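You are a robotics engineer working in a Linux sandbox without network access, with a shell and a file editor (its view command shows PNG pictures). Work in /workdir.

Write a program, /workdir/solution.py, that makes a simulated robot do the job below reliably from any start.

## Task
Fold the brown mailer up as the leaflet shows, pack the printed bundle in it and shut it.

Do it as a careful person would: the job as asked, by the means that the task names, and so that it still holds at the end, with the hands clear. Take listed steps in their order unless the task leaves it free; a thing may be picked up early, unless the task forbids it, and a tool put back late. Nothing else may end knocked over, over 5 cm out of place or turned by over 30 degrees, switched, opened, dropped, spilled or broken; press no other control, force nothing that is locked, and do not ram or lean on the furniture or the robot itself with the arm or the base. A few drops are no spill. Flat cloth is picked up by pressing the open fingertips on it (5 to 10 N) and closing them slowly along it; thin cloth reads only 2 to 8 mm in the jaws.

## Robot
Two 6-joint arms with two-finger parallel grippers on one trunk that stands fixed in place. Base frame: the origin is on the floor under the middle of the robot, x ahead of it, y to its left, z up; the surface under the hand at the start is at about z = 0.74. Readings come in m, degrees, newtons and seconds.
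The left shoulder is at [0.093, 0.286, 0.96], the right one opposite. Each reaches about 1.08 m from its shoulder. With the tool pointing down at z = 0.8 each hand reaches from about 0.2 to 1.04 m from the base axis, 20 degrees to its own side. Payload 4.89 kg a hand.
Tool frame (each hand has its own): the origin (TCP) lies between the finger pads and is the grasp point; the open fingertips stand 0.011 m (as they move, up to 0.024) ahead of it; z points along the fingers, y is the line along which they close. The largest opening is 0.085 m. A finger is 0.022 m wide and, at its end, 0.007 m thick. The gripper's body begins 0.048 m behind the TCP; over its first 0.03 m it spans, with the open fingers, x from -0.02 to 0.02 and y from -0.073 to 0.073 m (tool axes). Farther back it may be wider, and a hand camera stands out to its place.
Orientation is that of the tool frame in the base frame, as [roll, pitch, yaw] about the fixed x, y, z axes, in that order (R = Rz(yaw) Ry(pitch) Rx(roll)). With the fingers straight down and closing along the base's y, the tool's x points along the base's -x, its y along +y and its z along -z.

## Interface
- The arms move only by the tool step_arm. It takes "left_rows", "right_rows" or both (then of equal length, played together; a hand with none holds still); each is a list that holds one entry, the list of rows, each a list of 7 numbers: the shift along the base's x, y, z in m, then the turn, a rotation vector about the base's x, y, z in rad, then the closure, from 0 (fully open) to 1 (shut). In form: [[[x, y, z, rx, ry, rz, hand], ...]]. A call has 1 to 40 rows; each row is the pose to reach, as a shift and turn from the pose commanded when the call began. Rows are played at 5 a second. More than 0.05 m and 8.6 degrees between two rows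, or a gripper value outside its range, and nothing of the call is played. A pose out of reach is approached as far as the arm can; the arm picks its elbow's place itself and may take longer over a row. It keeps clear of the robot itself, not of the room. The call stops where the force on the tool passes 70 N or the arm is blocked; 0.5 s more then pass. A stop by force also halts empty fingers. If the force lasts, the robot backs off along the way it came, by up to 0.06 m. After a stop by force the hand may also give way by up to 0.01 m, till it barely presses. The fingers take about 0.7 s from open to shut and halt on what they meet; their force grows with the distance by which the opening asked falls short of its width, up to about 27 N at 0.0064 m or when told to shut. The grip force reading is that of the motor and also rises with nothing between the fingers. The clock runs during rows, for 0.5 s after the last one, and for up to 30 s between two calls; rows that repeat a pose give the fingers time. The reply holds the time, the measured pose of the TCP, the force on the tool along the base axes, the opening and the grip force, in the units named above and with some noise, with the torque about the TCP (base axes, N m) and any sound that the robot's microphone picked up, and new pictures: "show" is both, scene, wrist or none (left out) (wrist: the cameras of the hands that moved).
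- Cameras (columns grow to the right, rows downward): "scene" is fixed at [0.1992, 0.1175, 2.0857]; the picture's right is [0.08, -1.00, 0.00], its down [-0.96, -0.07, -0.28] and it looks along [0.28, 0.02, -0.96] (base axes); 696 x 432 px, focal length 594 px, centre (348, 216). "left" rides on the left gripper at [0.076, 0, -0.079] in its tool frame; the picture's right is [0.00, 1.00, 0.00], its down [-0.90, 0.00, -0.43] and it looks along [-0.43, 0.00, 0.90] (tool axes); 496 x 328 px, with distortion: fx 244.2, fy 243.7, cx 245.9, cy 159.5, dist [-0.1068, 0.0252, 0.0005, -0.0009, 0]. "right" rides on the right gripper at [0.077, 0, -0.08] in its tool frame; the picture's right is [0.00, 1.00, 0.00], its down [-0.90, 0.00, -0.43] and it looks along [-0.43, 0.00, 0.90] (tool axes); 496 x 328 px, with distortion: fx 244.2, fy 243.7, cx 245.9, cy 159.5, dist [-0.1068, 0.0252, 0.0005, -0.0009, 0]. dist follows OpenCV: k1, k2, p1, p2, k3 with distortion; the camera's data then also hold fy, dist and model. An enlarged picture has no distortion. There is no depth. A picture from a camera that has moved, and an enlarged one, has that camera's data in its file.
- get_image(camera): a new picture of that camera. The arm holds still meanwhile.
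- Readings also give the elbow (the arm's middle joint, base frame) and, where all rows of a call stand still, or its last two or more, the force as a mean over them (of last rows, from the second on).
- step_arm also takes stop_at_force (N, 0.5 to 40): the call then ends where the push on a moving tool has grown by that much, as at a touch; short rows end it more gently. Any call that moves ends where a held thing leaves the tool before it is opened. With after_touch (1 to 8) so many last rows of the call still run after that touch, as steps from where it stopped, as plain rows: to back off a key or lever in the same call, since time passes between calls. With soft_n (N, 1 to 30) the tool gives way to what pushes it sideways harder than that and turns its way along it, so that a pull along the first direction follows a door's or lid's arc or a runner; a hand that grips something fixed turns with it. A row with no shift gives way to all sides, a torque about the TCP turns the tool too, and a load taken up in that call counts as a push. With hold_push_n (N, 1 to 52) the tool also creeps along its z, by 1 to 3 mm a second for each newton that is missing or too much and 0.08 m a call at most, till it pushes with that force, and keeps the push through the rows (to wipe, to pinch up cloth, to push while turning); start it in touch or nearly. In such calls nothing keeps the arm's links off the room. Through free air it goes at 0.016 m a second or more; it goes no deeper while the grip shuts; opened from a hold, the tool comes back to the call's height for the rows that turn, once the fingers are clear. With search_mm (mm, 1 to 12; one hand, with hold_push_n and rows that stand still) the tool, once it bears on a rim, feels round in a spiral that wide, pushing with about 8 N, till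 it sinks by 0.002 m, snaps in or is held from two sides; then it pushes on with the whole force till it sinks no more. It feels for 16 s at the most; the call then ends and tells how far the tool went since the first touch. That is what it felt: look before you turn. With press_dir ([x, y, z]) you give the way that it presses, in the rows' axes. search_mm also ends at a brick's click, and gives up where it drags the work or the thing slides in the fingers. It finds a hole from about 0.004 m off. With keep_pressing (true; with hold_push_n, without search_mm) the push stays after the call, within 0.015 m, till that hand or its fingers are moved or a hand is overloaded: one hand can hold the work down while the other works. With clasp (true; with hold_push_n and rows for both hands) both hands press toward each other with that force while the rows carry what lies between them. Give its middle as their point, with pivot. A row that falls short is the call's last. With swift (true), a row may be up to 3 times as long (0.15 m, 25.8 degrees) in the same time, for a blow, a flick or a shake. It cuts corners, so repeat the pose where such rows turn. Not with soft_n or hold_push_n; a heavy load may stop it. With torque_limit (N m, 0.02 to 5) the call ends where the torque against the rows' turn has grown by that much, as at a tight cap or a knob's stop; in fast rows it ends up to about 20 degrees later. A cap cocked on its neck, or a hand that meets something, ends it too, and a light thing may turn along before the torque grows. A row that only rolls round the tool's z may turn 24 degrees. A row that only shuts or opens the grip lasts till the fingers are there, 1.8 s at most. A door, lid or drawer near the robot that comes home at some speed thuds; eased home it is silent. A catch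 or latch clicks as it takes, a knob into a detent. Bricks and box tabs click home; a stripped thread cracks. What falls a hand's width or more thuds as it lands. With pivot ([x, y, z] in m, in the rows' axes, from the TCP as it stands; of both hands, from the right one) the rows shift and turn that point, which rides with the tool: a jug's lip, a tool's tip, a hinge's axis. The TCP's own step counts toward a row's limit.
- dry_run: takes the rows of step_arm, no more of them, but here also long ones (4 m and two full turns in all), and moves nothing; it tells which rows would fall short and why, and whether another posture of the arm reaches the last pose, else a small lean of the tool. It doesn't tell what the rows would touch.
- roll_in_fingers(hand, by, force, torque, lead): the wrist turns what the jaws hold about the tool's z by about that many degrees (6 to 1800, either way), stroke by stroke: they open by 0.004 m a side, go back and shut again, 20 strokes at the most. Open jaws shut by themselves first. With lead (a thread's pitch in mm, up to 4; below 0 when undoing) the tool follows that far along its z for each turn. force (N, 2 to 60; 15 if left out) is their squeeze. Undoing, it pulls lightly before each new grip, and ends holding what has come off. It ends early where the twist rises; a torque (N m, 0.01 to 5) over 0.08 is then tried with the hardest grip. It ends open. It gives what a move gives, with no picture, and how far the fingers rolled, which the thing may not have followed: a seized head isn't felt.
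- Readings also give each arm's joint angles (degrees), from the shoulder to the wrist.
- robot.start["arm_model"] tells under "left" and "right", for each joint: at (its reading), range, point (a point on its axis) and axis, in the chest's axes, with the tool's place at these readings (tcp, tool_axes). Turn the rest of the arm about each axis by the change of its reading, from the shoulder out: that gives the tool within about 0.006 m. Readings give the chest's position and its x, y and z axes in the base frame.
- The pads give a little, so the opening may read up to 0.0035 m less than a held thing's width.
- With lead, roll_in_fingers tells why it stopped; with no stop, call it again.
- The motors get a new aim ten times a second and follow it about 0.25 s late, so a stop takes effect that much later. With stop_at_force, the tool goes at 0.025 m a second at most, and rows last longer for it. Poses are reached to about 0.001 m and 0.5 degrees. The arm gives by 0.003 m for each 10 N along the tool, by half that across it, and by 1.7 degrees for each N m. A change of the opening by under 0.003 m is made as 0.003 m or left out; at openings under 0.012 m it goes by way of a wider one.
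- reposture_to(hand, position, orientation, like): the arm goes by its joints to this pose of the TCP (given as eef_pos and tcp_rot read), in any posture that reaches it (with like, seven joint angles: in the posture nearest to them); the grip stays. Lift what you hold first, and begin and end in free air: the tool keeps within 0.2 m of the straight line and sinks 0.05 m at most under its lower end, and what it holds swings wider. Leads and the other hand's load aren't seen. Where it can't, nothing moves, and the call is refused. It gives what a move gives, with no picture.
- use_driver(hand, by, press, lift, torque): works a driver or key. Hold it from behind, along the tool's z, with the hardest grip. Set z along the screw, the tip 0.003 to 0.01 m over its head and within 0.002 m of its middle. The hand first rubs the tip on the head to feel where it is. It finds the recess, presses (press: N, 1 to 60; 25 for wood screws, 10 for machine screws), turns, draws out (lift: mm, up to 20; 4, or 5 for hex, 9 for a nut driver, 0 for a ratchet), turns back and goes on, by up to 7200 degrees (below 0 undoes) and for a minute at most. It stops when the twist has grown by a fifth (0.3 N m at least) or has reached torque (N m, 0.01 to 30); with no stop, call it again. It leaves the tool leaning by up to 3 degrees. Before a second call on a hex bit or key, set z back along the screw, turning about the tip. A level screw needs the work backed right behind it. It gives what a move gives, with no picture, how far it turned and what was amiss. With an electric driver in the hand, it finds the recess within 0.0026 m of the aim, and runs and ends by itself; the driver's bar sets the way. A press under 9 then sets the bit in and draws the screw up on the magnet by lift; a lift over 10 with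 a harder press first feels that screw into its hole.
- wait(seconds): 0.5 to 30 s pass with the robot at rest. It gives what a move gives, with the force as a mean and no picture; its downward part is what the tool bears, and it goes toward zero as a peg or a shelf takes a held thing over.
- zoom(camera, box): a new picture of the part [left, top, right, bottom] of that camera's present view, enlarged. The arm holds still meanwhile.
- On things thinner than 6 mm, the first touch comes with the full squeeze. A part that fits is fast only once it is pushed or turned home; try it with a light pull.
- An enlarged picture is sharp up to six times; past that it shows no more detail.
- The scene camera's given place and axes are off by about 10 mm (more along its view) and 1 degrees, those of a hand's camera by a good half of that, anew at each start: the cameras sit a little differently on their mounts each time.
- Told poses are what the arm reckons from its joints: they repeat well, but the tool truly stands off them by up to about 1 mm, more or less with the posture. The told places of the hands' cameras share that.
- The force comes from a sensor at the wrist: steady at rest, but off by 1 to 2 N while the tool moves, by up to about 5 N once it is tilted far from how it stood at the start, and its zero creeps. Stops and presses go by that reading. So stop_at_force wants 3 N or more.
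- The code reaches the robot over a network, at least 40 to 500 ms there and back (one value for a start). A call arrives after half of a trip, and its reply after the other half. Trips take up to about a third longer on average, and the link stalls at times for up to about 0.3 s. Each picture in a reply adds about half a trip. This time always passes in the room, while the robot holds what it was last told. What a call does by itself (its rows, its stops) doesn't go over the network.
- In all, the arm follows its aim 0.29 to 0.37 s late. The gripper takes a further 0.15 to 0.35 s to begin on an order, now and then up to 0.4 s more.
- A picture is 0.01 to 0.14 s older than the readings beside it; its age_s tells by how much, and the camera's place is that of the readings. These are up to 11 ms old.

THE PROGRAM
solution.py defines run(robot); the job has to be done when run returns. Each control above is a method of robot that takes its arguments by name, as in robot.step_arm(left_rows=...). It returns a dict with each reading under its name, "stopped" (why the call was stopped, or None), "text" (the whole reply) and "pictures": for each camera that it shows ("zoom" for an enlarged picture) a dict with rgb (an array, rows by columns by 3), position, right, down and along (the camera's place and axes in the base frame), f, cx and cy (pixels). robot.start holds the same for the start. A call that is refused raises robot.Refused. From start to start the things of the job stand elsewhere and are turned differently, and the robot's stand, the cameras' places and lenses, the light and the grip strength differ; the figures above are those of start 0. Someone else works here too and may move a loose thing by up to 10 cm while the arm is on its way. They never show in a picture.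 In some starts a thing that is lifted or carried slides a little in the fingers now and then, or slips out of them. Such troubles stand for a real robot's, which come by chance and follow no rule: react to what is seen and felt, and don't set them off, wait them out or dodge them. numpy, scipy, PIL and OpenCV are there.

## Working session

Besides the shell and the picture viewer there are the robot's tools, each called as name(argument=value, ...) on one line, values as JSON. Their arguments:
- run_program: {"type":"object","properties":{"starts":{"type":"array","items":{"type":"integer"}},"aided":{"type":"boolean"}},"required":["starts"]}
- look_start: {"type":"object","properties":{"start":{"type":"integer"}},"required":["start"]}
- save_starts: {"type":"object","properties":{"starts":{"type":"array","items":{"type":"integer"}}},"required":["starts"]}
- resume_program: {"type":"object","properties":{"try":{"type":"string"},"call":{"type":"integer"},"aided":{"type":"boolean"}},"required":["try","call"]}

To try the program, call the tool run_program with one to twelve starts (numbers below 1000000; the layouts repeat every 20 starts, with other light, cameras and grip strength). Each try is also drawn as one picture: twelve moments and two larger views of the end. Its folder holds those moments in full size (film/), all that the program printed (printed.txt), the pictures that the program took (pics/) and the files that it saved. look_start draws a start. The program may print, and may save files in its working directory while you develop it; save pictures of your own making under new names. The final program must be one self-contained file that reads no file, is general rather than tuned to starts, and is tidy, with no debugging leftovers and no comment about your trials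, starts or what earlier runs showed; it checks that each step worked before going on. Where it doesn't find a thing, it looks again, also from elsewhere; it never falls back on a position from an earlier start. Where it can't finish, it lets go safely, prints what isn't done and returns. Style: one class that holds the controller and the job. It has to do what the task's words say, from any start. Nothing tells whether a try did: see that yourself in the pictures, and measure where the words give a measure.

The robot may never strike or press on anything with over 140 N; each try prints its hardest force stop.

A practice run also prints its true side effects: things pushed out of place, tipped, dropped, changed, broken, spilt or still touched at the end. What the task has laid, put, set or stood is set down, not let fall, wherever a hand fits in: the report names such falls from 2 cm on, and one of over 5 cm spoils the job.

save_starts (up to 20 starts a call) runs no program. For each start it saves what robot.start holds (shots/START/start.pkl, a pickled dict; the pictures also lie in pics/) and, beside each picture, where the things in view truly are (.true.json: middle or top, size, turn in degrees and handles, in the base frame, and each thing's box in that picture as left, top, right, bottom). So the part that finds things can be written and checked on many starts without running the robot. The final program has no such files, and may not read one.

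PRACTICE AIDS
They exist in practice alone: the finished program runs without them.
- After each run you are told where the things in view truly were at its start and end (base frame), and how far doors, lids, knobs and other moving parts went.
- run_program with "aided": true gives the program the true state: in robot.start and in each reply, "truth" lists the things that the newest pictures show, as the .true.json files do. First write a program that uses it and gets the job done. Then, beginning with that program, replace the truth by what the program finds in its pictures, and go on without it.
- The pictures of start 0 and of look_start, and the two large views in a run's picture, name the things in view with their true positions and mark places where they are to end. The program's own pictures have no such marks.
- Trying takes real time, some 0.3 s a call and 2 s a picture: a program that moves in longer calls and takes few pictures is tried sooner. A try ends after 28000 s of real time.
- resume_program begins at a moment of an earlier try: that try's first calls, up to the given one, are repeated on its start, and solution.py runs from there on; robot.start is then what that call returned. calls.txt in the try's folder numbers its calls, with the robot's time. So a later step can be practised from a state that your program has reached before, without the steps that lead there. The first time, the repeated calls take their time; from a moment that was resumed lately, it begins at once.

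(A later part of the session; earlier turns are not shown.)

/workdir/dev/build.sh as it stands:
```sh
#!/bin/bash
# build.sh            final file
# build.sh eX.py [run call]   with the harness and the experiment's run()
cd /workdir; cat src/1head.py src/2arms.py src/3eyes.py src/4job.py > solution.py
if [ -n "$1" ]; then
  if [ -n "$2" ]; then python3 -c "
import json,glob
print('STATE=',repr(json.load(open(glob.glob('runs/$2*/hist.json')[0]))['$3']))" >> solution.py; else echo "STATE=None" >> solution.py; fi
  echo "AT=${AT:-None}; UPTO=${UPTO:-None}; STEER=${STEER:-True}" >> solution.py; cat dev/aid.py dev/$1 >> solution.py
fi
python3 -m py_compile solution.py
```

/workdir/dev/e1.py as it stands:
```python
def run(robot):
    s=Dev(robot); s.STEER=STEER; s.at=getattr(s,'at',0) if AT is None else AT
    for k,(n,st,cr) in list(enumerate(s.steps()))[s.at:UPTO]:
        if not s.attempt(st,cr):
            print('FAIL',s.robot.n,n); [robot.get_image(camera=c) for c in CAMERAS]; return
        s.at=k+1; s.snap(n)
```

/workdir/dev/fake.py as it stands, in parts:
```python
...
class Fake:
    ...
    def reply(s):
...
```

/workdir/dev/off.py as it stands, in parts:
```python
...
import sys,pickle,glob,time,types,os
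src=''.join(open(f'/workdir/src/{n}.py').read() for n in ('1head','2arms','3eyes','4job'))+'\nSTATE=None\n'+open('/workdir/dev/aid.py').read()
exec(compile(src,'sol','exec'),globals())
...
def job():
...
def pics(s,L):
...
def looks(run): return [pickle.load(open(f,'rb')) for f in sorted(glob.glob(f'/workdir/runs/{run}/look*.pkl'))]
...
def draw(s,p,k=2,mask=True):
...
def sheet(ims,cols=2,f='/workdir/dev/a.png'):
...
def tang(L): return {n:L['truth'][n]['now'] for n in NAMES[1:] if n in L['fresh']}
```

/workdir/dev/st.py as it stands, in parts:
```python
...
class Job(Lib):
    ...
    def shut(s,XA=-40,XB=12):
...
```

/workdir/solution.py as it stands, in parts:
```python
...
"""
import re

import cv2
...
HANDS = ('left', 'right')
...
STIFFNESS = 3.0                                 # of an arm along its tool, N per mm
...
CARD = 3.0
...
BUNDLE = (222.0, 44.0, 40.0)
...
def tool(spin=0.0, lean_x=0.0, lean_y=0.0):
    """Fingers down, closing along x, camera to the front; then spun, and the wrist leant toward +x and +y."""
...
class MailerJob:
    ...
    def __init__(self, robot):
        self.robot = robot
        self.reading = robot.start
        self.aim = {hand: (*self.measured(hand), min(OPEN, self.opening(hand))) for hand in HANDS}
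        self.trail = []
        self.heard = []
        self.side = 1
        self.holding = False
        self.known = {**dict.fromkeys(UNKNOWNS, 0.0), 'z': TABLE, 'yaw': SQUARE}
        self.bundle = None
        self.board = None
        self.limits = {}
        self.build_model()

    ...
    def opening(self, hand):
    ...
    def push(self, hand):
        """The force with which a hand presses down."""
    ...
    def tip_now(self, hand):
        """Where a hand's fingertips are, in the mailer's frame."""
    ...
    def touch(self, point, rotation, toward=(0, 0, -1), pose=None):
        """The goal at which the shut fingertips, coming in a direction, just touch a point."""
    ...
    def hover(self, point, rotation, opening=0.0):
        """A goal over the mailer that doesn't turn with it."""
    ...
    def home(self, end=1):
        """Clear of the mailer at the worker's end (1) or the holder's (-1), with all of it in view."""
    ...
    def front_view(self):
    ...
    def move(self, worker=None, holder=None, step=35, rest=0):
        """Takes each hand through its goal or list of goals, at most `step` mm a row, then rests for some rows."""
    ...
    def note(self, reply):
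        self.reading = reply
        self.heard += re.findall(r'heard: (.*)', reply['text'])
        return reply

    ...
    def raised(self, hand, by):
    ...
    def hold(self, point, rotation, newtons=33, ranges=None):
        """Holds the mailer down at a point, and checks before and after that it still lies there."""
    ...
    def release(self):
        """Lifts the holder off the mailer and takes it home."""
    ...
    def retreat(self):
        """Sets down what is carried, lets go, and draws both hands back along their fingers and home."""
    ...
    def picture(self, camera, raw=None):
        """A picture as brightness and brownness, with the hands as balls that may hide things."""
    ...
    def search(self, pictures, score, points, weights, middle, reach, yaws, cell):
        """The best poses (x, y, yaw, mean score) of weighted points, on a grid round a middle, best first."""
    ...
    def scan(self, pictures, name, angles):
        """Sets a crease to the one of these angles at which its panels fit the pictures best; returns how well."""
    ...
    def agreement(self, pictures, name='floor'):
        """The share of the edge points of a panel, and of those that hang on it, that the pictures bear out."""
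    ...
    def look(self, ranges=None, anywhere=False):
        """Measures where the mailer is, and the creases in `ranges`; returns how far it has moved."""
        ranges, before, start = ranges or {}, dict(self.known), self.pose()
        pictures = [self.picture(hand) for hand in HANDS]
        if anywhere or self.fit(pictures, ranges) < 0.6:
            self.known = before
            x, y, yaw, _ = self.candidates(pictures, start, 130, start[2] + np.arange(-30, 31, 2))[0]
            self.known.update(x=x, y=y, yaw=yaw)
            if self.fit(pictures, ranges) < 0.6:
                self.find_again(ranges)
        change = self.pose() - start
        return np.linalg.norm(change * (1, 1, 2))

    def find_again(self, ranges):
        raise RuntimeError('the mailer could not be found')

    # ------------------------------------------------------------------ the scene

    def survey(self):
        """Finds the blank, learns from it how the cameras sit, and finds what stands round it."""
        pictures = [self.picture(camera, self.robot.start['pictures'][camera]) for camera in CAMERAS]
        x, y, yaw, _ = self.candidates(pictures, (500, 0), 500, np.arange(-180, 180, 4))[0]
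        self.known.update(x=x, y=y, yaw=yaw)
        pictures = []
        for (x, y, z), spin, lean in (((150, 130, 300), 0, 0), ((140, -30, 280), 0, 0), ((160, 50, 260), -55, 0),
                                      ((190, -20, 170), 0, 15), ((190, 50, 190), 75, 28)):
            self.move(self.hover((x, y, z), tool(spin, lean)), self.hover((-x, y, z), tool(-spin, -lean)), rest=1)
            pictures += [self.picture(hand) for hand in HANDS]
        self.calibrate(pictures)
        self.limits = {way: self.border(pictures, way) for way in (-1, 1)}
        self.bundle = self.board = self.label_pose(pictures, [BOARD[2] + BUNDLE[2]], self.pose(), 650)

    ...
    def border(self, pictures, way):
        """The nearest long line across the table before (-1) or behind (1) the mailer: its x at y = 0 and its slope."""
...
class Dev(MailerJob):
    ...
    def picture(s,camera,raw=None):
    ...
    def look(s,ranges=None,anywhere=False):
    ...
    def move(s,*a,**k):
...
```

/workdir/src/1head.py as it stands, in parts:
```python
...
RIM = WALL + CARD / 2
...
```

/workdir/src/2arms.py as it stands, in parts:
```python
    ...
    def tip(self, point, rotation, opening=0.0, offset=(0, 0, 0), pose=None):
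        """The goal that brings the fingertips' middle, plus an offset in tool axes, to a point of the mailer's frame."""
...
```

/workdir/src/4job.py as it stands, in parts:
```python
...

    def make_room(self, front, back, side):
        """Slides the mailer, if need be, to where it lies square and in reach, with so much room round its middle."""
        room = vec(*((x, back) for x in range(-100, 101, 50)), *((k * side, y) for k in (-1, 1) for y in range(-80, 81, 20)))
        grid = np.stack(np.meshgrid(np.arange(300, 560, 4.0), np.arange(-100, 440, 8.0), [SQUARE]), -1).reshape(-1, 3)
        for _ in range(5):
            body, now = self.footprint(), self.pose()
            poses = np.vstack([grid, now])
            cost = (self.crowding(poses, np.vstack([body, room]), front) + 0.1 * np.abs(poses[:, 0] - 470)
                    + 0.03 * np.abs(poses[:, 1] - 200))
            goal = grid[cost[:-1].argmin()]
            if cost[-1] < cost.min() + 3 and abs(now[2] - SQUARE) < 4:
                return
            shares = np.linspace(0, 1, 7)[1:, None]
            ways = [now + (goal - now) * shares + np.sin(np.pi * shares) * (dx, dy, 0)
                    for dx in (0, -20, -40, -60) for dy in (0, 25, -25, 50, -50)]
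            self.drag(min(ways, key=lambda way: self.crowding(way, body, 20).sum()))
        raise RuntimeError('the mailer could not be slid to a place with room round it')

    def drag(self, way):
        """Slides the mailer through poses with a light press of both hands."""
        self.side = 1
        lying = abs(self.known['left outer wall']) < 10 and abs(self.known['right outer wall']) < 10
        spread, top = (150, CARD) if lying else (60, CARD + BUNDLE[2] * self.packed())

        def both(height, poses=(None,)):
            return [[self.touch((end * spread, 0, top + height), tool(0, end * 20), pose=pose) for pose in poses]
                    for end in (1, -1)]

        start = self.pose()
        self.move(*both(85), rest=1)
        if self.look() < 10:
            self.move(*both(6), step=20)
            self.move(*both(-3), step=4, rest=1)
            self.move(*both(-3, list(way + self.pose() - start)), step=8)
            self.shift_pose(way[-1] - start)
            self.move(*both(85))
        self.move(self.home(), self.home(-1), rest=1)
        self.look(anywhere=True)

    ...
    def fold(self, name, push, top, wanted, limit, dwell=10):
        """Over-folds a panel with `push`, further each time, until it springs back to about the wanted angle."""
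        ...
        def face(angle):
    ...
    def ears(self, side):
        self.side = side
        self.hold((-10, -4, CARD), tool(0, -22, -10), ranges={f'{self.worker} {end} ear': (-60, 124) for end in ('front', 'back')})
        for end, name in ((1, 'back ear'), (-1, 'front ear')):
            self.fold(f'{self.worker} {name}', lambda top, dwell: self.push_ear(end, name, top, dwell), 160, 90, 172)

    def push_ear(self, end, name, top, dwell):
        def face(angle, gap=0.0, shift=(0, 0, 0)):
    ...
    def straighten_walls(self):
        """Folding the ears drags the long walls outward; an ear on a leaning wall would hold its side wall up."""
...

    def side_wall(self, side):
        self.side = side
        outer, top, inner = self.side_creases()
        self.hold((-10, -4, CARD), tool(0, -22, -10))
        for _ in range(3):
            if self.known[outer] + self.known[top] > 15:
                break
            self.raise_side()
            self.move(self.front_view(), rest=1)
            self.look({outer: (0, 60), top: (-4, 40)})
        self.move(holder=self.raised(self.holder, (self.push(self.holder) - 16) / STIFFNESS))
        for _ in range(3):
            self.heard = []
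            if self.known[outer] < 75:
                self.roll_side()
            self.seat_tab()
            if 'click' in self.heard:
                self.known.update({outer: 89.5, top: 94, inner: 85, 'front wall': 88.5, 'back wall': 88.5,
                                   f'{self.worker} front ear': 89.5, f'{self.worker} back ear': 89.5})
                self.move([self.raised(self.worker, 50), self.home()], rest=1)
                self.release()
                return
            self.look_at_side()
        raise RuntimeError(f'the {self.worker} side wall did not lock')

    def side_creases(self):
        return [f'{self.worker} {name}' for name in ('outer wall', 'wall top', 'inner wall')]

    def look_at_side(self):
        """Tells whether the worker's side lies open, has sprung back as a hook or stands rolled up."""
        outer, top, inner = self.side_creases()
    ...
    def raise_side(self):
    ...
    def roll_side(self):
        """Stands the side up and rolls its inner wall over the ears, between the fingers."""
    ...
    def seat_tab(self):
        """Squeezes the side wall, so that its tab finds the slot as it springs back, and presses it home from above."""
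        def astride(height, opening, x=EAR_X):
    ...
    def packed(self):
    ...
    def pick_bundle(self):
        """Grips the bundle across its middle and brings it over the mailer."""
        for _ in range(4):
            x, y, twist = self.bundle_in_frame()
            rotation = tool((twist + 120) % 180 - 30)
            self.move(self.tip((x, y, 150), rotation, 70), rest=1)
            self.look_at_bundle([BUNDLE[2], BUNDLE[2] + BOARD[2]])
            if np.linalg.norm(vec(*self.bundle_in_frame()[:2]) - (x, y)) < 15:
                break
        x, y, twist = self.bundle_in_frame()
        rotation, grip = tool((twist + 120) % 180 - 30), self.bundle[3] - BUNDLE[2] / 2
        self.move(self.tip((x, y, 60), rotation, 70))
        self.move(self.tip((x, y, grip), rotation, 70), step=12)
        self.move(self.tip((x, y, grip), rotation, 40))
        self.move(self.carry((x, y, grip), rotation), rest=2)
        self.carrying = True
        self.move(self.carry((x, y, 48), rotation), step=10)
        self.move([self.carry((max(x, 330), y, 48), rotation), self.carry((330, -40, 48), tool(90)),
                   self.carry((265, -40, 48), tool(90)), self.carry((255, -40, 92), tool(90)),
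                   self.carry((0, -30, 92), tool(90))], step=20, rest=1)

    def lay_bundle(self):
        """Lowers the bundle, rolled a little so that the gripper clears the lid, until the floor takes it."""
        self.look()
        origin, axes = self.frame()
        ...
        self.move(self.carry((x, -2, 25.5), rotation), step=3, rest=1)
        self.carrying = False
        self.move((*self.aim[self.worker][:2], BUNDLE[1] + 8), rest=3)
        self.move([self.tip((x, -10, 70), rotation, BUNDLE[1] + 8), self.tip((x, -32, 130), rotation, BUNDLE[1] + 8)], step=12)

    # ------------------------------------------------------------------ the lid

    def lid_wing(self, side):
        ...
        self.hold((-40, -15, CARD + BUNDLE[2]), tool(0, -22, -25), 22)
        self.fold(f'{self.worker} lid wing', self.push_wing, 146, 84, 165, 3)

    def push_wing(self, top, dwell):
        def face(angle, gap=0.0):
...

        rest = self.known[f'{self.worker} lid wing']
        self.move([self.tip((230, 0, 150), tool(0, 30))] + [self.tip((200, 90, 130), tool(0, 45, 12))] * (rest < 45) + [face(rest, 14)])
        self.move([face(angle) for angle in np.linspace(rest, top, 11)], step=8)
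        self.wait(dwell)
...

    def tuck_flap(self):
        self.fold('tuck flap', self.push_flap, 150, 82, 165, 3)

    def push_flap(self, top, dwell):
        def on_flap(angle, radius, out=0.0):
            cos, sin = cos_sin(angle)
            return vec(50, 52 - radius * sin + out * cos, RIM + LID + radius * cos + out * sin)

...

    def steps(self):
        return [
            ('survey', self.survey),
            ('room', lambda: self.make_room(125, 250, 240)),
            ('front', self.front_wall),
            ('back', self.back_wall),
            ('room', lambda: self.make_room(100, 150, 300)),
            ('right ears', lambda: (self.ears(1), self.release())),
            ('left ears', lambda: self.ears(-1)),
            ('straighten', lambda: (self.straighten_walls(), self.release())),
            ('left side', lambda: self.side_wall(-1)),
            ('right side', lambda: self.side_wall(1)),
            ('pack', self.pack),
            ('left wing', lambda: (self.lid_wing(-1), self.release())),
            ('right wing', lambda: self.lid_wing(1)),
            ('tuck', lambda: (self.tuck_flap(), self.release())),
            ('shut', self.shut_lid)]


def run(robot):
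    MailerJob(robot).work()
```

resume_program(try="055_start0", call=194, aided=true)

```text
start 0: the program crashed; ended at 453 s after 0 calls; force stops 0; side effects: none; picture: runs/060_start0/film.png
truly, at the start (base frame, m): brown mailer middle [0.491, 0.186, 0.741], turned -111.0 degrees; printed bundle middle [0.544, -0.158, 0.766], turned 76.0 degrees; brown mailer inside top [0.495, 0.185, 0.743], turned -111.0 degrees; bundle board middle [0.544, -0.158, 0.743], turned -14.0 degrees; brown mailer right lid wing middle [0.586, 0.004, 0.741], turned to 0.0 degrees (shut 90.0, open 0.0); brown mailer right back ear middle [0.509, 0.022, 0.741], turned to 0.0 degrees (shut 90.0, open 0.0); brown mailer right inner wall middle [0.413, -0.012, 0.741], turned to 0.0 degrees (shut 90.0, open 0.0); brown mailer right wall top middle [0.424, 0.015, 0.741], turned to 0.0 degrees (shut 90.0, open 0.0); brown mailer right outer wall middle [0.435, 0.043, 0.741], turned to -0.0 degrees (shut 90.0, open 0.0); brown mailer left front ear middle [0.473, 0.35, 0.741], turned to -0.0 degrees (shut 90.0, open 0.0); brown mailer left wall top middle [0.558, 0.357, 0.741], turned to 0.0 degrees (shut 90.0, open 0.0); brown mailer left inner wall middle [0.569, 0.384, 0.741], turned to 0.0 degrees (shut 90.0, open 0.0); brown mailer left outer wall middle [0.547, 0.33, 0.741], turned to -0.0 degrees (shut 90.0, open 0.0); brown mailer left back ear middle [0.616, 0.294, 0.741], turned to 0.0 degrees (shut 90.0, open 0.0); brown mailer lid middle [0.635, 0.13, 0.741], turned to -0.0 degrees (shut 90.0, open 0.0); brown mailer right front ear middle [0.366, 0.078, 0.741], turned to -0.0 degrees (shut 90.0, open 0.0)
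truly, at the end (base frame, m): brown mailer middle [0.474, 0.287, 0.741], turned -90.0 degrees; brown mailer inside top [0.478, 0.287, 0.743], turned -90.0 degrees; brown mailer left lid wing middle [0.526, 0.423, 0.845], turned to 0.8 degrees (shut 90.0, open 0.0); brown mailer right lid wing middle [0.527, 0.152, 0.845], turned to 1.3 degrees (shut 90.0, open 0.0); brown mailer left wall top middle [0.474, 0.412, 0.794], turned to 94.8 degrees (shut 90.0, open 0.0); brown mailer left front ear middle [0.444, 0.411, 0.767], turned to 89.4 degrees (shut 90.0, open 0.0); brown mailer left outer wall middle [0.474, 0.415, 0.768], turned to 89.5 degrees (shut 90.0, open 0.0); brown mailer left inner wall middle [0.474, 0.408, 0.768], turned to 84.4 degrees (shut 90.0, open 0.0); brown mailer right back ear middle [0.504, 0.163, 0.767], turned to 87.8 degrees (shut 90.0, open 0.0); brown mailer tuck flap middle [0.526, 0.287, 0.917], turned to 1.2 degrees (shut 90.0, open 0.0); brown mailer right front ear middle [0.445, 0.164, 0.767], turned to 91.0 degrees (shut 90.0, open 0.0); brown mailer right inner wall middle [0.475, 0.075, 0.742], turned to -0.0 degrees (shut 90.0, open 0.0); brown mailer right wall top middle [0.475, 0.104, 0.742], turned to 0.2 degrees (shut 90.0, open 0.0); brown mailer right outer wall middle [0.475, 0.133, 0.742], turned to 0.5 degrees (shut 90.0, open 0.0); brown mailer lid middle [0.527, 0.287, 0.844], turned to 1.3 degrees (shut 90.0, open 0.0); brown mailer front wall middle [0.422, 0.287, 0.768], turned to 88.2 degrees (shut 90.0, open 0.0)
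truly, parts that move: brown mailer right lid wing turns from 90 (shut) to 0 (open) degrees: 0 at the start, 0 to 1.3 on the way, 1.3 at the end; brown mailer right back ear turns from 90 (shut) to 0 (open) degrees: 0 at the start, 0 to 87.8 on the way, 87.8 at the end; brown mailer right inner wall turns from 90 (shut) to 0 (open) degrees: 0 at the start, 0 to 0 on the way, -0 at the end; brown mailer right wall top turns from 90 (shut) to 0 (open) degrees: 0 at the start, 0 to 0.2 on the way, 0.2 at the end; brown mailer right outer wall turns from 90 (shut) to 0 (open) degrees: -0 at the start, -0 to 0.5 on the way, 0.5 at the end; brown mailer left front ear turns from 90 (shut) to 0 (open) degrees: -0 at the start, -0 to 89.4 on the way, 89.4 at the end; brown mailer left wall top turns from 90 (shut) to 0 (open) degrees: 0 at the start, 0 to 94.8 on the way, 94.8 at the end; brown mailer left inner wall turns from 90 (shut) to 0 (open) degrees: 0 at the start, 0 to 84.4 on the way, 84.4 at the end
Traceback (most recent call last):
  File "solution.py", line 1201, in run
    for k,(n,st,cr) in list(enumerate(s.steps()))[s.at:UPTO]:
          ^^^^^^^^^
ValueError: not enough values to unpack (expected 3, got 2)
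```

```bash
cd /workdir && cat > dev/ed.py <<'E'
import glob
def sub(a,b,cnt=1):
    fs=[f for f in sorted(glob.glob('/workdir/src/*.py')) if a in open(f).read()]
    if not fs: print('NOT FOUND:',a[:90]); return
    s=open(fs[0]).read()
    if cnt==1 and (len(fs)>1 or s.count(a)>1): print('AMBIGUOUS (first taken):',a[:90])
    open(fs[0],'w').write(s.replace(a,b,cnt))
def put(name,text):
    "replace a whole method"
    import re
    for f in sorted(glob.glob('/workdir/src/*.py')):
        s=open(f).read(); m=re.search(r'^    def %s\(.*?(?=^    (def |@|# ---)|^def |\Z)'%name,s,re.S|re.M)
        if m: open(f,'w').write(s[:m.start()]+(text.strip('\n')+'\n\n' if text else '')+s[m.end():]); return
    print('NO METHOD',name)
E
PYTHONPATH=dev python3 - <<'E'
from ed import *
sub("        self.trail = []\n        self.heard = []\n","        self.heard = ''\n")
sub("        self.holding = False\n","        self.carrying = None                    # while the bundle is held, the goal at which it was taken\n")
sub("self.heard += re.findall(r'heard: (.*)', reply['text'])","self.heard += ' '.join(re.findall(r'heard: .*', reply['text']))")
put('side_wall','''
    def side_wall(self, side):
        self.side = side
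        outer, top, _ = self.side_creases()
        self.hold((-10, -4, CARD), tool(0, -22, -10))
        if self.known[f'{self.holder} outer wall'] < 75:
            self.straighten_walls()
        if self.known[outer] > 5:
            self.look_at_side()
        for _ in range(3):
            if self.known[outer] + self.known[top] > 15:
                break
            self.raise_side()
            self.move(self.front_view(), rest=1)
            self.look({outer: (0, 60), top: (-4, 40)})
        self.move(holder=self.raised(self.holder, (self.push(self.holder) - 16) / STIFFNESS))
        for _ in range(3):
            self.heard = ''
            if self.known[outer] < 75:
                self.roll_side()
            self.seat_tab()
            self.look_at_side('click' in self.heard)
            if 'click' in self.heard:
                break
        if self.known[outer] < 75:
            raise RuntimeError(f'the {self.worker} side wall does not stay up')
        self.known.update({'front wall': 88.5, 'back wall': 88.5, f'{self.worker} front ear': 89.5, f'{self.worker} back ear': 89.5})
        self.move(self.home())
        self.release()
''')
put('look_at_side','''
    def look_at_side(self, locked=False):
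        """Tells whether the worker's side lies open, has sprung back as a hook or stands rolled up."""
        creases, shapes = self.side_creases(), [(89.5, 94, 85)]
        self.move([self.raised(self.worker, 50), self.front_view()], rest=1)
        if not locked:
            pictures, fits = [self.picture(hand) for hand in HANDS], []
            for shape in shapes + [(0, curl, curl) for curl in range(0, 66, 4)]:
                self.known.update(zip(creases, shape))
                score = self.scan(pictures, creases[0], [shape[0]] if shape[0] else np.arange(0, 70, 2.0))
                fits.append((score, [self.known[name] for name in creases]))
            shapes = [max(fits)[1]]
        self.known.update(zip(creases, shapes[0]))
''')
sub("160, 90, 172)\n","160, 90, 172)\n        self.release()\n")
sub("146, 84, 165, 3)\n","146, 84, 165, 3)\n        self.release()\n")
put('tuck_flap','''
    def tuck_flap(self):
        self.side = 1
        self.hold((-40, -15, CARD + BUNDLE[2]), tool(0, -22, -25), 22)
        self.fold('tuck flap', self.push_flap, 150, 82, 165, 3)
        self.release()
''')
sub("        self.carrying = True\n","        self.carrying = self.aim[self.worker]\n")
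sub("        self.carrying = False\n","        self.carrying = None\n")
sub('''    # ------------------------------------------------------------------ the lid
''','''    def set_down(self):
        """Takes the bundle, if it is still in the hand, back to where it was taken."""
        (position, rotation, _), self.carrying = self.carrying, None
        if self.opening(self.worker) > BUNDLE[1] - 10:
            self.move([self.raised(self.worker, 95 - self.tip_now(self.worker)[2]),
                       (position + (0, 0, 70), rotation, 0.0), (position + (0, 0, 1), rotation, 0.0)], step=15)

    # ------------------------------------------------------------------ the lid
''')
put('steps','''
    def steps(self):
        """What is to be done, how, and the creases that an interruption leaves uncertain."""
        return [
            ('find the blank and the bundle', self.survey, []),
            ('make room for the long walls', self.make_room, []),
            ('fold the front wall up', self.front_wall, ['front wall']),
            ('fold the back wall up', self.back_wall, ['back wall']),
            ('make room for the side walls', self.make_room, []),
            ('fold the right ears in', lambda: self.ears(1), ['right front ear', 'right back ear']),
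            ('fold the left ears in', lambda: self.ears(-1), ['left front ear', 'left back ear']),
            ('lock the left side wall', lambda: self.side_wall(-1), ['left outer wall']),
            ('lock the right side wall', lambda: self.side_wall(1), ['right outer wall']),
            ('pack the bundle', self.pack, []),
            ('fold the left lid wing', lambda: self.lid_wing(-1), ['left lid wing']),
            ('fold the right lid wing', lambda: self.lid_wing(1), ['right lid wing']),
            ('fold the tuck flap', self.tuck_flap, ['tuck flap']),
            ('shut the lid', self.shut_lid, ['lid'])]

    def attempt(self, step, creases):
        """Does a step; after a fault, draws back, finds the mailer again and goes on from how it then stands."""
        for tries in range(4):
            try:
                if tries:
                    self.retreat()
                    if self.limits:
                        self.find_again({name: (0, 110) for name in creases})
                        self.make_room()
                step()
                return True
            except (RuntimeError, self.robot.Refused) as fault:
                print(f'Interrupted: {fault}')
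        return False

    def work(self):
        steps = self.steps()
        for number, (_, step, creases) in enumerate(steps):
            if not self.attempt(step, creases):
                with contextlib.suppress(RuntimeError, self.robot.Refused):
                    self.retreat()
                print('Not done: ' + '; '.join(what for what, _, _ in steps[number:]) + '.')
                return
        print('The mailer is folded, packed and shut.')
''')
sub("\n\ndef run(robot)","\n\n\ndef run(robot)")
sub('import re\n','import contextlib\nimport re\n')
sub('''    def make_room(self, front, back, side):
        """Slides the mailer, if need be, to where it lies square and in reach, with so much room round its middle."""
''','''    def make_room(self):
        """Slides the mailer, if need be, to where it lies square and in reach, with room for the hands round it."""
        front, back, side = (125, 250, 240) if self.known['back wall'] < 70 else (100, 150, 300)
''')
sub('''        spread, top = (150, CARD) if lying else (60, CARD + BUNDLE[2] * self.packed())

        def both(height, poses=(None,)):
            return [[self.touch((end * spread, 0, top + height), tool(0, end * 20), pose=pose) for pose in poses]
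''','''        x, y, top, lean = (150, 0, CARD, 0) if lying else (60, -12, CARD + BUNDLE[2], -25) if self.packed() else (60, -4, CARD, -10)

        def both(height, poses=(None,)):
            return [[self.touch((end * x, y, top + height), tool(0, end * 20, lean), pose=pose) for pose in poses]
''')
sub('''                self.find_again(ranges)
''','''                self.known = before
                raise RuntimeError('the mailer is not to be seen where it was')
''')
sub("            self.known = before\n            x, y","            self.known = dict(before)\n            x, y")
put('find_again','''
    def find_again(self, ranges):
        """Looks for the mailer from one place after another."""
        for (x, y, z), spin, lean in (((200, 10, 200), 75, 25), ((190, -40, 280), 0, 10), ((170, 60, 330), -40, 0)):
            self.move(self.hover((x, y, z), tool(spin, lean)), self.hover((-x, y, z), tool(-spin, -lean)), rest=1)
            with contextlib.suppress(RuntimeError):
                self.look(ranges, anywhere=True)
                self.move(self.home(), self.home(-1), rest=1)
                return
        raise RuntimeError('the mailer could not be found')
''')
sub('''        self.limits = {way: self.border(pictures, way) for way in (-1, 1)}
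''','''        if self.agreement(pictures) < 0.6:
            raise RuntimeError('the blank is not to be seen clearly')
        self.limits = {way: self.border(pictures, way) for way in (-1, 1)}
''')
E
grep -n "trail\|holding\b" src/*.py; tail -8 src/4job.py; AT=8 dev/build.sh e1.py 055_start0 194 && python3 -m pyflakes solution.py 2>/dev/null | head
```

```text
src/2arms.py:135:                raise RuntimeError('the holding hand did not land on the mailer as expected')
                    self.retreat()
                print('Not done: ' + '; '.join(what for what, _, _ in steps[number:]) + '.')
                return
        print('The mailer is folded, packed and shut.')


def run(robot):
    MailerJob(robot).work()
```

resume_program(try="055_start0", call=194, aided=true)

```text
start 0: the program crashed; ended at 505 s after 28 calls; force stops 0; side effects: pk box is still touched; pk box right side is still touched; pk box right inner is still touched; picture: runs/061_start0/film.png
truly, at the start (base frame, m): brown mailer middle [0.491, 0.186, 0.741], turned -111.0 degrees; printed bundle middle [0.544, -0.158, 0.766], turned 76.0 degrees; brown mailer inside top [0.495, 0.185, 0.743], turned -111.0 degrees; bundle board middle [0.544, -0.158, 0.743], turned -14.0 degrees; brown mailer right lid wing middle [0.586, 0.004, 0.741], turned to 0.0 degrees (shut 90.0, open 0.0); brown mailer right back ear middle [0.509, 0.022, 0.741], turned to 0.0 degrees (shut 90.0, open 0.0); brown mailer right inner wall middle [0.413, -0.012, 0.741], turned to 0.0 degrees (shut 90.0, open 0.0); brown mailer right wall top middle [0.424, 0.015, 0.741], turned to 0.0 degrees (shut 90.0, open 0.0); brown mailer right outer wall middle [0.435, 0.043, 0.741],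 turned to -0.0 degrees (shut 90.0, open 0.0); brown mailer left front ear middle [0.473, 0.35, 0.741], turned to -0.0 degrees (shut 90.0, open 0.0); brown mailer left wall top middle [0.558, 0.357, 0.741], turned to 0.0 degrees (shut 90.0, open 0.0); brown mailer left inner wall middle [0.569, 0.384, 0.741], turned to 0.0 degrees (shut 90.0, open 0.0); brown mailer left outer wall middle [0.547, 0.33, 0.741], turned to -0.0 degrees (shut 90.0, open 0.0); brown mailer left back ear middle [0.616, 0.294, 0.741], turned to 0.0 degrees (shut 90.0, open 0.0); brown mailer lid middle [0.635, 0.13, 0.741], turned to -0.0 degrees (shut 90.0, open 0.0); brown mailer right front ear middle [0.366, 0.078, 0.741], turned to -0.0 degrees (shut 90.0, open 0.0)
truly, at the end (base frame, m): brown mailer middle [0.475, 0.289, 0.741], turned -90.0 degrees; printed bundle middle [0.544, -0.158, 0.766], turned 76.0 degrees; brown mailer inside top [0.479, 0.289, 0.743], turned -90.0 degrees; brown mailer right inner wall middle [0.475, 0.179, 0.77], turned to 58.5 degrees (shut 90.0, open 0.0); brown mailer right wall top middle [0.475, 0.166, 0.794], turned to 98.7 degrees (shut 90.0, open 0.0); brown mailer right outer wall middle [0.475, 0.162, 0.768], turned to 90.3 degrees (shut 90.0, open 0.0); brown mailer right front ear middle [0.445, 0.165, 0.767], turned to 89.8 degrees (shut 90.0, open 0.0); brown mailer right back ear middle [0.505, 0.165, 0.767], turned to 89.8 degrees (shut 90.0, open 0.0); brown mailer back wall middle [0.527, 0.289, 0.768], turned to 88.8 degrees (shut 90.0, open 0.0); brown mailer front wall middle [0.422, 0.289, 0.768], turned to 88.4 degrees (shut 90.0, open 0.0); brown mailer right lid wing middle [0.527, 0.154, 0.845], turned to 1.2 degrees (shut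 90.0, open 0.0); brown mailer lid middle [0.527, 0.289, 0.844], turned to 1.3 degrees (shut 90.0, open 0.0); brown mailer left inner wall middle [0.474, 0.41, 0.768], turned to 84.5 degrees (shut 90.0, open 0.0); brown mailer left lid wing middle [0.527, 0.425, 0.845], turned to 0.7 degrees (shut 90.0, open 0.0); brown mailer tuck flap middle [0.527, 0.289, 0.917], turned to 1.2 degrees (shut 90.0, open 0.0); bundle board middle [0.544, -0.158, 0.743], turned -14.0 degrees
truly, parts that move: brown mailer right lid wing turns from 90 (shut) to 0 (open) degrees: 0 at the start, 0 to 1.3 on the way, 1.2 at the end; brown mailer right back ear turns from 90 (shut) to 0 (open) degrees: 0 at the start, 0 to 90 on the way, 89.8 at the end; brown mailer right inner wall turns from 90 (shut) to 0 (open) degrees: 0 at the start, -19 to 58.5 on the way, 58.5 at the end; brown mailer right wall top turns from 90 (shut) to 0 (open) degrees: 0 at the start, -13.1 to 99.3 on the way, 98.7 at the end; brown mailer right outer wall turns from 90 (shut) to 0 (open) degrees: -0 at the start, -0 to 90.5 on the way, 90.3 at the end; brown mailer left front ear turns from 90 (shut) to 0 (open) degrees: -0 at the start, -0 to 89.4 on the way, 89.4 at the end; brown mailer left wall top turns from 90 (shut) to 0 (open) degrees: 0 at the start, 0 to 94.8 on the way, 94.8 at the end; brown mailer left inner wall turns from 90 (shut) to 0 (open) degrees: 0 at the start, 0 to 84.5 on the way, 84.5 at the end
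 @216 ROW 32/36 
Traceback (most recent call last):
  File "solution.py", line 1256, in run
    if not s.attempt(st,cr):
           ~~~~~~~~~^^^^^^^
  File "solution.py", line 1127, in attempt
    step()
    ~~~~^^
  File "solution.py", line 1111, in <lambda>
    ('lock the right side wall', lambda: self.side_wall(1), ['right outer wall']),
                                         ~~~~~~~~~~~~~~^^^
  File "solution.py", line 853, in side_wall
    self.seat_tab()
    ~~~~~~~~~~~~~^^
  File "solution.py", line 922, in seat_tab
    self.move([astride(90, 24, 120)] * (self.tip_now(self.worker)[2] > 60) + [astride(17, 24, 120)], step=15)
              ~~~~~~~~~~~~~~~~~~~~~~~^~~~~~~~~~~~~~~~~~~~~~~~~~~~~~~~~~~~~
TypeError: can't multiply sequence by non-int of type 'numpy.bool'
```

```bash
cd /workdir && PYTHONPATH=dev python3 - <<'E'
from ed import *
sub("        self.move([astride(90, 24, 120)] * (self.tip_now(self.worker)[2] > 60) + [astride(17, 24, 120)], step=15)\n",
"""        if self.tip_now(self.worker)[2] > RIM:
            self.move(astride(90, 24))
            self.move(astride(17, 24), step=15)
""")
sub("""        self.move([self.tip((230, 0, 150), tool(0, 30))] + [self.tip((200, 90, 130), tool(0, 45, 12))] * (rest < 45) + [face(rest, 14)])
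""","""        behind = [self.tip((200, 90, 130), tool(0, 45, 12))] if rest < 45 else []
        self.move([self.tip((230, 0, 150), tool(0, 30)), *behind, face(rest, 14)])
""")
E
cat dev/dry.py; sed -n 1,83p dev/fake.py | cut -c1-220
```

```text
"kinematic dry check of the new program: dry.py x,y ... | dry.py map"
import sys,io,contextlib
from off import *
import fake
class Dry(MailerJob):
    def look(s,ranges=None,anywhere=False):
        for n,(lo,hi) in (ranges or {}).items():
            if lo==-60: continue
            if hi==124: s.known[n]=(70 if s.cnt.setdefault('f'+n,0)==0 and AGAIN else 88); s.cnt['f'+n]=1
            elif hi==60: s.known[n]=28
            elif hi==104: s.known[n]=80
            elif hi==100 or hi==94: s.known[n]=90
        return 0
    def push(s,h):
        f=sys._getframe(1)
        return 19 if f.f_code.co_name!='press' else 3*f.f_locals.get('depth',0)
    def seat_tab(s): super().seat_tab(); s.heard.append('click')
    def look_at_bundle(s,hs): s.bundle=(*s.bundle[:3],hs[-1],1)
    def survey(s):
        s.cnt={}; s.known.update(x=s.XY[0],y=s.XY[1],yaw=-90); s.bundle=s.board=(BUN[0],s.XY[1]+BUN[1],BUN[2],46,1); s.limits={1:None,-1:None}
        for (x, y, z), spin, lean in (((150, 130, 300), 0, 0), ((140, -30, 280), 0, 0), ((160, 50, 260), -55, 0), ((190, -20, 170), 0, 15),((190, 50, 190), 75, 28)):
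            s.move(s.hover((x, y, z), tool(spin, lean)), s.hover((-x, y, z), tool(-spin, -lean)), rest=1)
    def make_room(s,*a): s.drag(np.array([s.pose()]))
AGAIN=os.environ.get('AGAIN'); BUN=eval(os.environ.get('BUN','(480,-380,20)'))
def one(XY):
    f=fake.Fake(); s=Dry(f); s.XY=XY; out=[]
    for n,st in s.steps()[:int(os.environ.get('N',99))]:
        k=len(f.log); st(); out.append((n,f.log[k:]))
    return out,f.n,f.t
if __name__=='__main__':
    import multiprocessing as mp
    XY=[eval(a) for a in sys.argv[1:]] if sys.argv[1]!='map' else [(x,y) for x in (330,380,440,510) for y in (60,140,220,300)]
    for xy,(out,n,t) in zip(XY,mp.Pool(2).map(one,XY)):
        print('==',xy,n,round(t))
        for name,log in out:
            w={}
            for l in log:
                fn=l.split("'")[3]
                for it in l.split(']: ')[1].split(', '):
                    k,v=it.rsplit(' ',1)
                    if k!='at': w[fn+':'+k]=min(w.get(fn+':'+k,1e9),float(v))
            if w: print('  ',name,*[f'{k} {v:.0f};' for k,v in w.items()])
"""kinematic stand-in for the robot: joint limits, reach and arm-to-arm clearance of a planned sequence"""
import numpy as np, pickle, sys, io, contextlib
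from scipy.spatial.transform import Rotation as Rot
class Arm:
    def __init__(s,m):
        k=[0,1,3,4,5,6]; s.q0=np.radians(np.array(m['at'])[k]); s.rng=np.radians(np.array(m['range'])[k])
        s.p=np.array(m['point'])[k]+[0,0,.96]; s.a=np.array(m['axis'],float)[k]; s.a/=np.linalg.norm(s.a,axis=1)[:,None]
        s.t=np.array(m['tcp'])+[0,0,.96]; s.R=Rot.from_matrix(np.array(m['tool_axes']).T).as_matrix(); s.q=s.q0.copy()
    def fk(s,q):
        R=np.eye(3); t=np.zeros(3); P=[]; A=[]
        for i in range(6):
            P.append(R@s.p[i]+t); A.append(R@s.a[i]); r=Rot.from_rotvec(s.a[i]*(q[i]-s.q0[i])).as_matrix()
            t=t+R@(s.p[i]-r@s.p[i]); R=R@r
        return R@s.t+t,R@s.R,np.array(P),np.array(A)
    def ik(s,p,R):
        q=s.q.copy()
        for _ in range(30):
            t,r,P,A=s.fk(q); e=np.r_[p-t,Rot.from_matrix(R@r.T).as_rotvec()*.3]
            if np.linalg.norm(e)<1e-5: break
            J=np.vstack([np.cross(A,t-P).T,A.T*.3]); q=q+np.clip(np.linalg.solve(J.T@J+1e-5*np.eye(6),J.T@e),-.2,.2)
        d=np.degrees(np.abs(q-s.q).max()); s.q=q; return np.linalg.norm(e),d
    def balls(s):
        t,r,P,A=s.fk(s.q); z=r[:,2]; B=[]
        def seg(a,b,rad,n): B.extend(np.r_[a+(b-a)*u,rad] for u in np.linspace(0,1,n))
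        seg(P[1],P[2],.06,8); e=P[2]+A[2]*((P[3]-P[2])@A[2]); seg(P[2],e,.06,2); seg(e,P[3],.045,8); seg(P[3],P[4],.045,3); seg(P[4],P[5],.045,3)
        seg(P[5]+z*-.03,t-z*.10,.04,4); seg(t-z*.075-r[:,1]*.04,t-z*.075+r[:,1]*.04,.025,3); seg(t-z*.04,t+z*.01,.013,3)
        c=t+r[:,0]*.076-z*.079; seg(c,c,.022,1)
        return np.array(B)
class Fake:
    class Refused(Exception): pass
    def __init__(s,n=4):
        s.start=pickle.load(open(f'/workdir/shots/{n}/start.pkl','rb')); s.arm={h:Arm(s.start['arm_model'][h]) for h in ('left','right')}
        s.cmd={h:(np.array(s.start[h+'_eef_pos']),Rot.from_euler('xyz',s.start[h+'_tcp_rot'],degrees=True)) for h in s.arm}; s.w={h:.085 for h in s.arm}; s.n=0; s.t=0; s.log=[]
    def reply(s):
        r={'stopped':None,'text':'','pictures':{},'t':s.t}
        for h,(p,R) in s.cmd.items(): r.update({h+'_eef_pos':p,h+'_tcp_rot':R.as_euler('xyz',degrees=True),h+'_width':s.w[h],h+'_contact_force':np.zeros(3),h+'_ft_torque':np.zeros(3),h+'_grasp_force':0,h+'_joint angles':
        return r
    def step_arm(s,left_rows=None,right_rows=None,**k):
        s.n+=1; rows={h:r[0] for h,r in (('left',left_rows),('right',right_rows)) if r}; c0=dict(s.cmd); bad={}
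        who=[f.function for f in __import__('inspect').stack()[2:5:1][0:1]+__import__("inspect").stack()[3:4]]
        def note(k,v): bad[k]=min(bad.get(k,1e9),v)
        for i in range(len(next(iter(rows.values())))):
            s.t+=.2
            for h in rows:
                r=rows[h][i]; p=c0[h][0]+r[:3]; R=Rot.from_rotvec(r[3:6])*c0[h][1]; s.cmd[h]=(p,R); s.w[h]=.085*(1-r[6]); a=s.arm[h]
                e,d=a.ik(p,R.as_matrix())
                if e>1e-3: note(h+' unreachable',-e*1000)
                if d>25: note(h+' jump',-d)
                m=np.degrees(np.minimum(a.q-a.rng[:,0],a.rng[:,1]-a.q))
                for j in np.where(m<np.array([5,5,4,5,5,6]))[0]: note(f'{h[0]}j{j+1}',m[j])
                if np.degrees(a.q[2])<22: note(h[0]+'straight',np.degrees(a.q[2]))
                if abs(np.sin(a.q[4]))<.25: note(h+' wrist-sing',np.degrees(np.arcsin(abs(np.sin(a.q[4])))))
            L,R_=s.arm['left'].balls(),s.arm['right'].balls()
            D=np.linalg.norm(L[:,None,:3]-R_[None,:,:3],axis=2)-L[:,None,3]-R_[None,:,3]
            if D.min()<float(__import__("os").environ.get("CL",.06)): i_,j_=np.unravel_index(D.argmin(),D.shape); note('arms',D.min()*1000); bad['at']=i_+j_/100
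            for h,B in (('left',L),('right',R_)):
                B=B[10:]; z=(B[:-4,2]-B[:-4,3]-.74).min()*1000
                if z<20: note(h+' table',z)
                c=np.hypot(np.maximum(B[:,0]-.16,0),np.maximum(B[:,2]-.797,0))-B[:,3]
                if c.min()<.02: note(h+' beam',c.min()*1000)
        s.t+=.7
        if bad: s.log.append(f'call {s.n} {who}: '+', '.join(f'{k} {v:.2f}' if k=='at' else f'{k} {v:.0f}' for k,v in bad.items()))
        return s.reply()
    def wait(s,seconds): s.n+=1; s.t+=seconds; return s.reply()
    def zoom(s,**k): s.n+=1; return s.reply()
    def get_image(s,**k): s.n+=1; return s.reply()
if __name__=='__main__':
    sys.path.insert(0,'/workdir'); import solution as S, os; os.chdir('/tmp')
    for xy in sys.argv[1:]:
        x,y=map(float,xy.split(','))
        def ft(s): s.o=S.V(x,y,740); s.R=S.Rz(-90)
        import collections; S.Lib.angs=lambda s:''; _i=S.Lib.__init__
        def ii(s,r,_i=_i): _i(s,r); s.truth=collections.defaultdict(lambda:dict(now=30,centre=[.5,-.15,.76],yaw=20))
        S.Lib.__init__=ii
        S.Lib.frame_truth=ft; S.Lib.snap=lambda s:0; S.Job.drag=lambda *a:0
        f=Fake()
        if getattr(S,'STATE',None):
            for h,(p,q,w) in S.STATE['cmd'].items():
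                p0,R0=f.cmd[h]; p=np.array(p)/1000; R=Rot.from_quat(q); rv=(R*R0.inv()).as_rotvec()
                for t in np.linspace(0,1,30): f.arm[h].ik(p0+(p-p0)*t,(Rot.from_rotvec(rv*t)*R0).as_matrix())
                f.cmd[h]=(p,R)
        with contextlib.redirect_stdout(io.StringIO()): S.run(f)
        print('==',xy,f.n,'calls',round(f.t),'s'); print(*f.log,sep='\n')
```

```bash
cd /workdir && python3 - <<'E'
s=open('dev/dry.py').read()
s=s.replace("s.heard.append('click')","s.heard+='click'").replace("for n,st in s.steps()","for n,st,_ in s.steps()")
open('dev/dry.py','w').write(s)
E
cd dev && python3 dry.py 470,200 && cd .. && AT=8 dev/build.sh e1.py 055_start0 194
```

```text
== (470, 200) 212 568
   fold the front wall up push_front_wall:arms 14;
   fold the back wall up push_back_wall:arms 51;
   fold the right ears in push_ear:arms 19;
   fold the left ears in push_ear:arms 19;
   lock the left side wall straighten_walls:arms 54; roll_side:arms 27; seat_tab:arms 35;
   lock the right side wall roll_side:arms 27; seat_tab:arms 35;
   fold the tuck flap push_flap:arms 42;
   shut the lid shut_lid:arms 38;
```

resume_program(try="055_start0", call=194, aided=true)

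```text
start 0: the program ran to its end; ended at 736 s after 139 calls; force stops 0; side effects: none; picture: runs/062_start0/film.png
truly, at the start (base frame, m): brown mailer middle [0.491, 0.186, 0.741], turned -111.0 degrees; printed bundle middle [0.544, -0.158, 0.766], turned 76.0 degrees; brown mailer inside top [0.495, 0.185, 0.743], turned -111.0 degrees; bundle board middle [0.544, -0.158, 0.743], turned -14.0 degrees; brown mailer right lid wing middle [0.586, 0.004, 0.741], turned to 0.0 degrees (shut 90.0, open 0.0); brown mailer right back ear middle [0.509, 0.022, 0.741], turned to 0.0 degrees (shut 90.0, open 0.0); brown mailer right inner wall middle [0.413, -0.012, 0.741], turned to 0.0 degrees (shut 90.0, open 0.0); brown mailer right wall top middle [0.424, 0.015, 0.741], turned to 0.0 degrees (shut 90.0, open 0.0); brown mailer right outer wall middle [0.435, 0.043, 0.741], turned to -0.0 degrees (shut 90.0, open 0.0); brown mailer left front ear middle [0.473, 0.35, 0.741], turned to -0.0 degrees (shut 90.0, open 0.0); brown mailer left wall top middle [0.558, 0.357, 0.741], turned to 0.0 degrees (shut 90.0, open 0.0); brown mailer left inner wall middle [0.569, 0.384, 0.741], turned to 0.0 degrees (shut 90.0, open 0.0); brown mailer left outer wall middle [0.547, 0.33, 0.741], turned to -0.0 degrees (shut 90.0, open 0.0); brown mailer left back ear middle [0.616, 0.294, 0.741], turned to 0.0 degrees (shut 90.0, open 0.0); brown mailer lid middle [0.635, 0.13, 0.741], turned to -0.0 degrees (shut 90.0, open 0.0); brown mailer right front ear middle [0.366, 0.078, 0.741], turned to -0.0 degrees (shut 90.0, open 0.0)
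truly, at the end (base frame, m): brown mailer right wall top middle [0.488, 0.167, 0.794], turned to 94.7 degrees (shut 90.0, open 0.0); brown mailer left wall top middle [0.48, 0.415, 0.794], turned to 94.6 degrees (shut 90.0, open 0.0); brown mailer right lid wing middle [0.488, 0.174, 0.774], turned to 88.7 degrees (shut 90.0, open 0.0); brown mailer right outer wall middle [0.488, 0.163, 0.768], turned to 89.5 degrees (shut 90.0, open 0.0); brown mailer left lid wing middle [0.481, 0.407, 0.774], turned to 89.0 degrees (shut 90.0, open 0.0); brown mailer left outer wall middle [0.48, 0.418, 0.768], turned to 89.5 degrees (shut 90.0, open 0.0); brown mailer right inner wall middle [0.488, 0.17, 0.768], turned to 84.5 degrees (shut 90.0, open 0.0); brown mailer left inner wall middle [0.48, 0.411, 0.768], turned to 84.6 degrees (shut 90.0, open 0.0); brown mailer lid middle [0.484, 0.291, 0.794], turned to 89.7 degrees (shut 90.0, open 0.0); brown mailer tuck flap middle [0.435, 0.289, 0.769], turned to 89.8 degrees (shut 90.0, open 0.0); brown mailer front wall middle [0.432, 0.289, 0.768], turned to 89.0 degrees (shut 90.0, open 0.0); brown mailer back wall middle [0.535, 0.292, 0.768], turned to 91.4 degrees (shut 90.0, open 0.0); bundle board middle [0.544, -0.158, 0.743], turned -14.0 degrees; mailer leaflet middle [0.879, 0.208, 0.873], turned -102.0 degrees
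truly, parts that move: brown mailer right lid wing turns from 90 (shut) to 0 (open) degrees: 0 at the start, 0 to 144 on the way, 88.7 at the end; brown mailer right back ear turns from 90 (shut) to 0 (open) degrees: 0 at the start, 0 to 90.1 on the way, 89.4 at the end; brown mailer right inner wall turns from 90 (shut) to 0 (open) degrees: 0 at the start, -19 to 110.7 on the way, 84.5 at the end; brown mailer right wall top turns from 90 (shut) to 0 (open) degrees: 0 at the start, -13.3 to 98.9 on the way, 94.7 at the end; brown mailer right outer wall turns from 90 (shut) to 0 (open) degrees: -0 at the start, -0 to 90.5 on the way, 89.5 at the end; brown mailer left front ear turns from 90 (shut) to 0 (open) degrees: -0 at the start, -0 to 89.4 on the way, 89.4 at the end; brown mailer left wall top turns from 90 (shut) to 0 (open) degrees: 0 at the start, 0 to 94.8 on the way, 94.6 at the end; brown mailer left inner wall turns from 90 (shut) to 0 (open) degrees: 0 at the start, 0 to 84.6 on the way, 84.6 at the end
 @216 ROW 33/36 
   *[227] heard: click
== lock the right side wall @231 t=526
 @234 bundle [447.8  69.3 -14.7] err [-0.1  1.  -0.5  0. ] 0.66 
 @242 pose err [-0.9 -2.2 -1.6]!! 
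 @244 bundle [ -3.4 -29.1  -0.3] err [-4.8  0.5 -1.   1. ] 0.77 !!
 @253 bundle [-1.4 -0.5 -0. ] err [-0.9  1.9  0.   0. ] 0.44 
== pack the bundle @253 t=559
 LLW to 146+3s
 @269 LLW 77/81 
 LLW to 158+3s
 @276 LLW 88/89 
== fold the left lid wing @277 t=613
 RLW to 146+3s
 @291 pose err [-2.2 -0.4  0.2] RLW 68/82!! 
== fold the right lid wing @292 t=645
 TF to 150+3s
 @307 TF 58/24!! 
 @314 TF 89/83!! 
== fold the tuck flap @315 t=697
 @333 L 85/90!!  moved 9 -> [484.7 291.4 -88.6]
== shut the lid @333 t=735
```

```bash
cd /workdir && cat > dev/show.py <<'E'
"show.py RUN n[:cam] ... : logged pictures with the model at the true angles"
import sys; sys.path.insert(0,'/workdir/dev')
from off import *
run=os.path.basename(glob.glob(f'/workdir/runs/{sys.argv[1]}*')[0]); Ls={L['n']:L for L in looks(run)}; ims=[]
for a in sys.argv[2:]:
    n,_,c=a.partition(':'); L=Ls[int(n)]; s=job(); s.known=dict(L['after'])
    if not os.environ.get('EST'): s.known.update(tang(L))
    for p in pics(s,L):
        if not c or p['camera'][0]==c:
            im=draw(s,p,k=float(os.environ.get('K',1.4))); cv2.putText(im,f"{n} {p['camera']}",(4,14),0,.5,(0,255,255),1); ims.append(im)
sheet(ims,int(os.environ.get('C',2)))
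E
python3 dev/show.py 062 291 307 314
```

```text
(no output)
```

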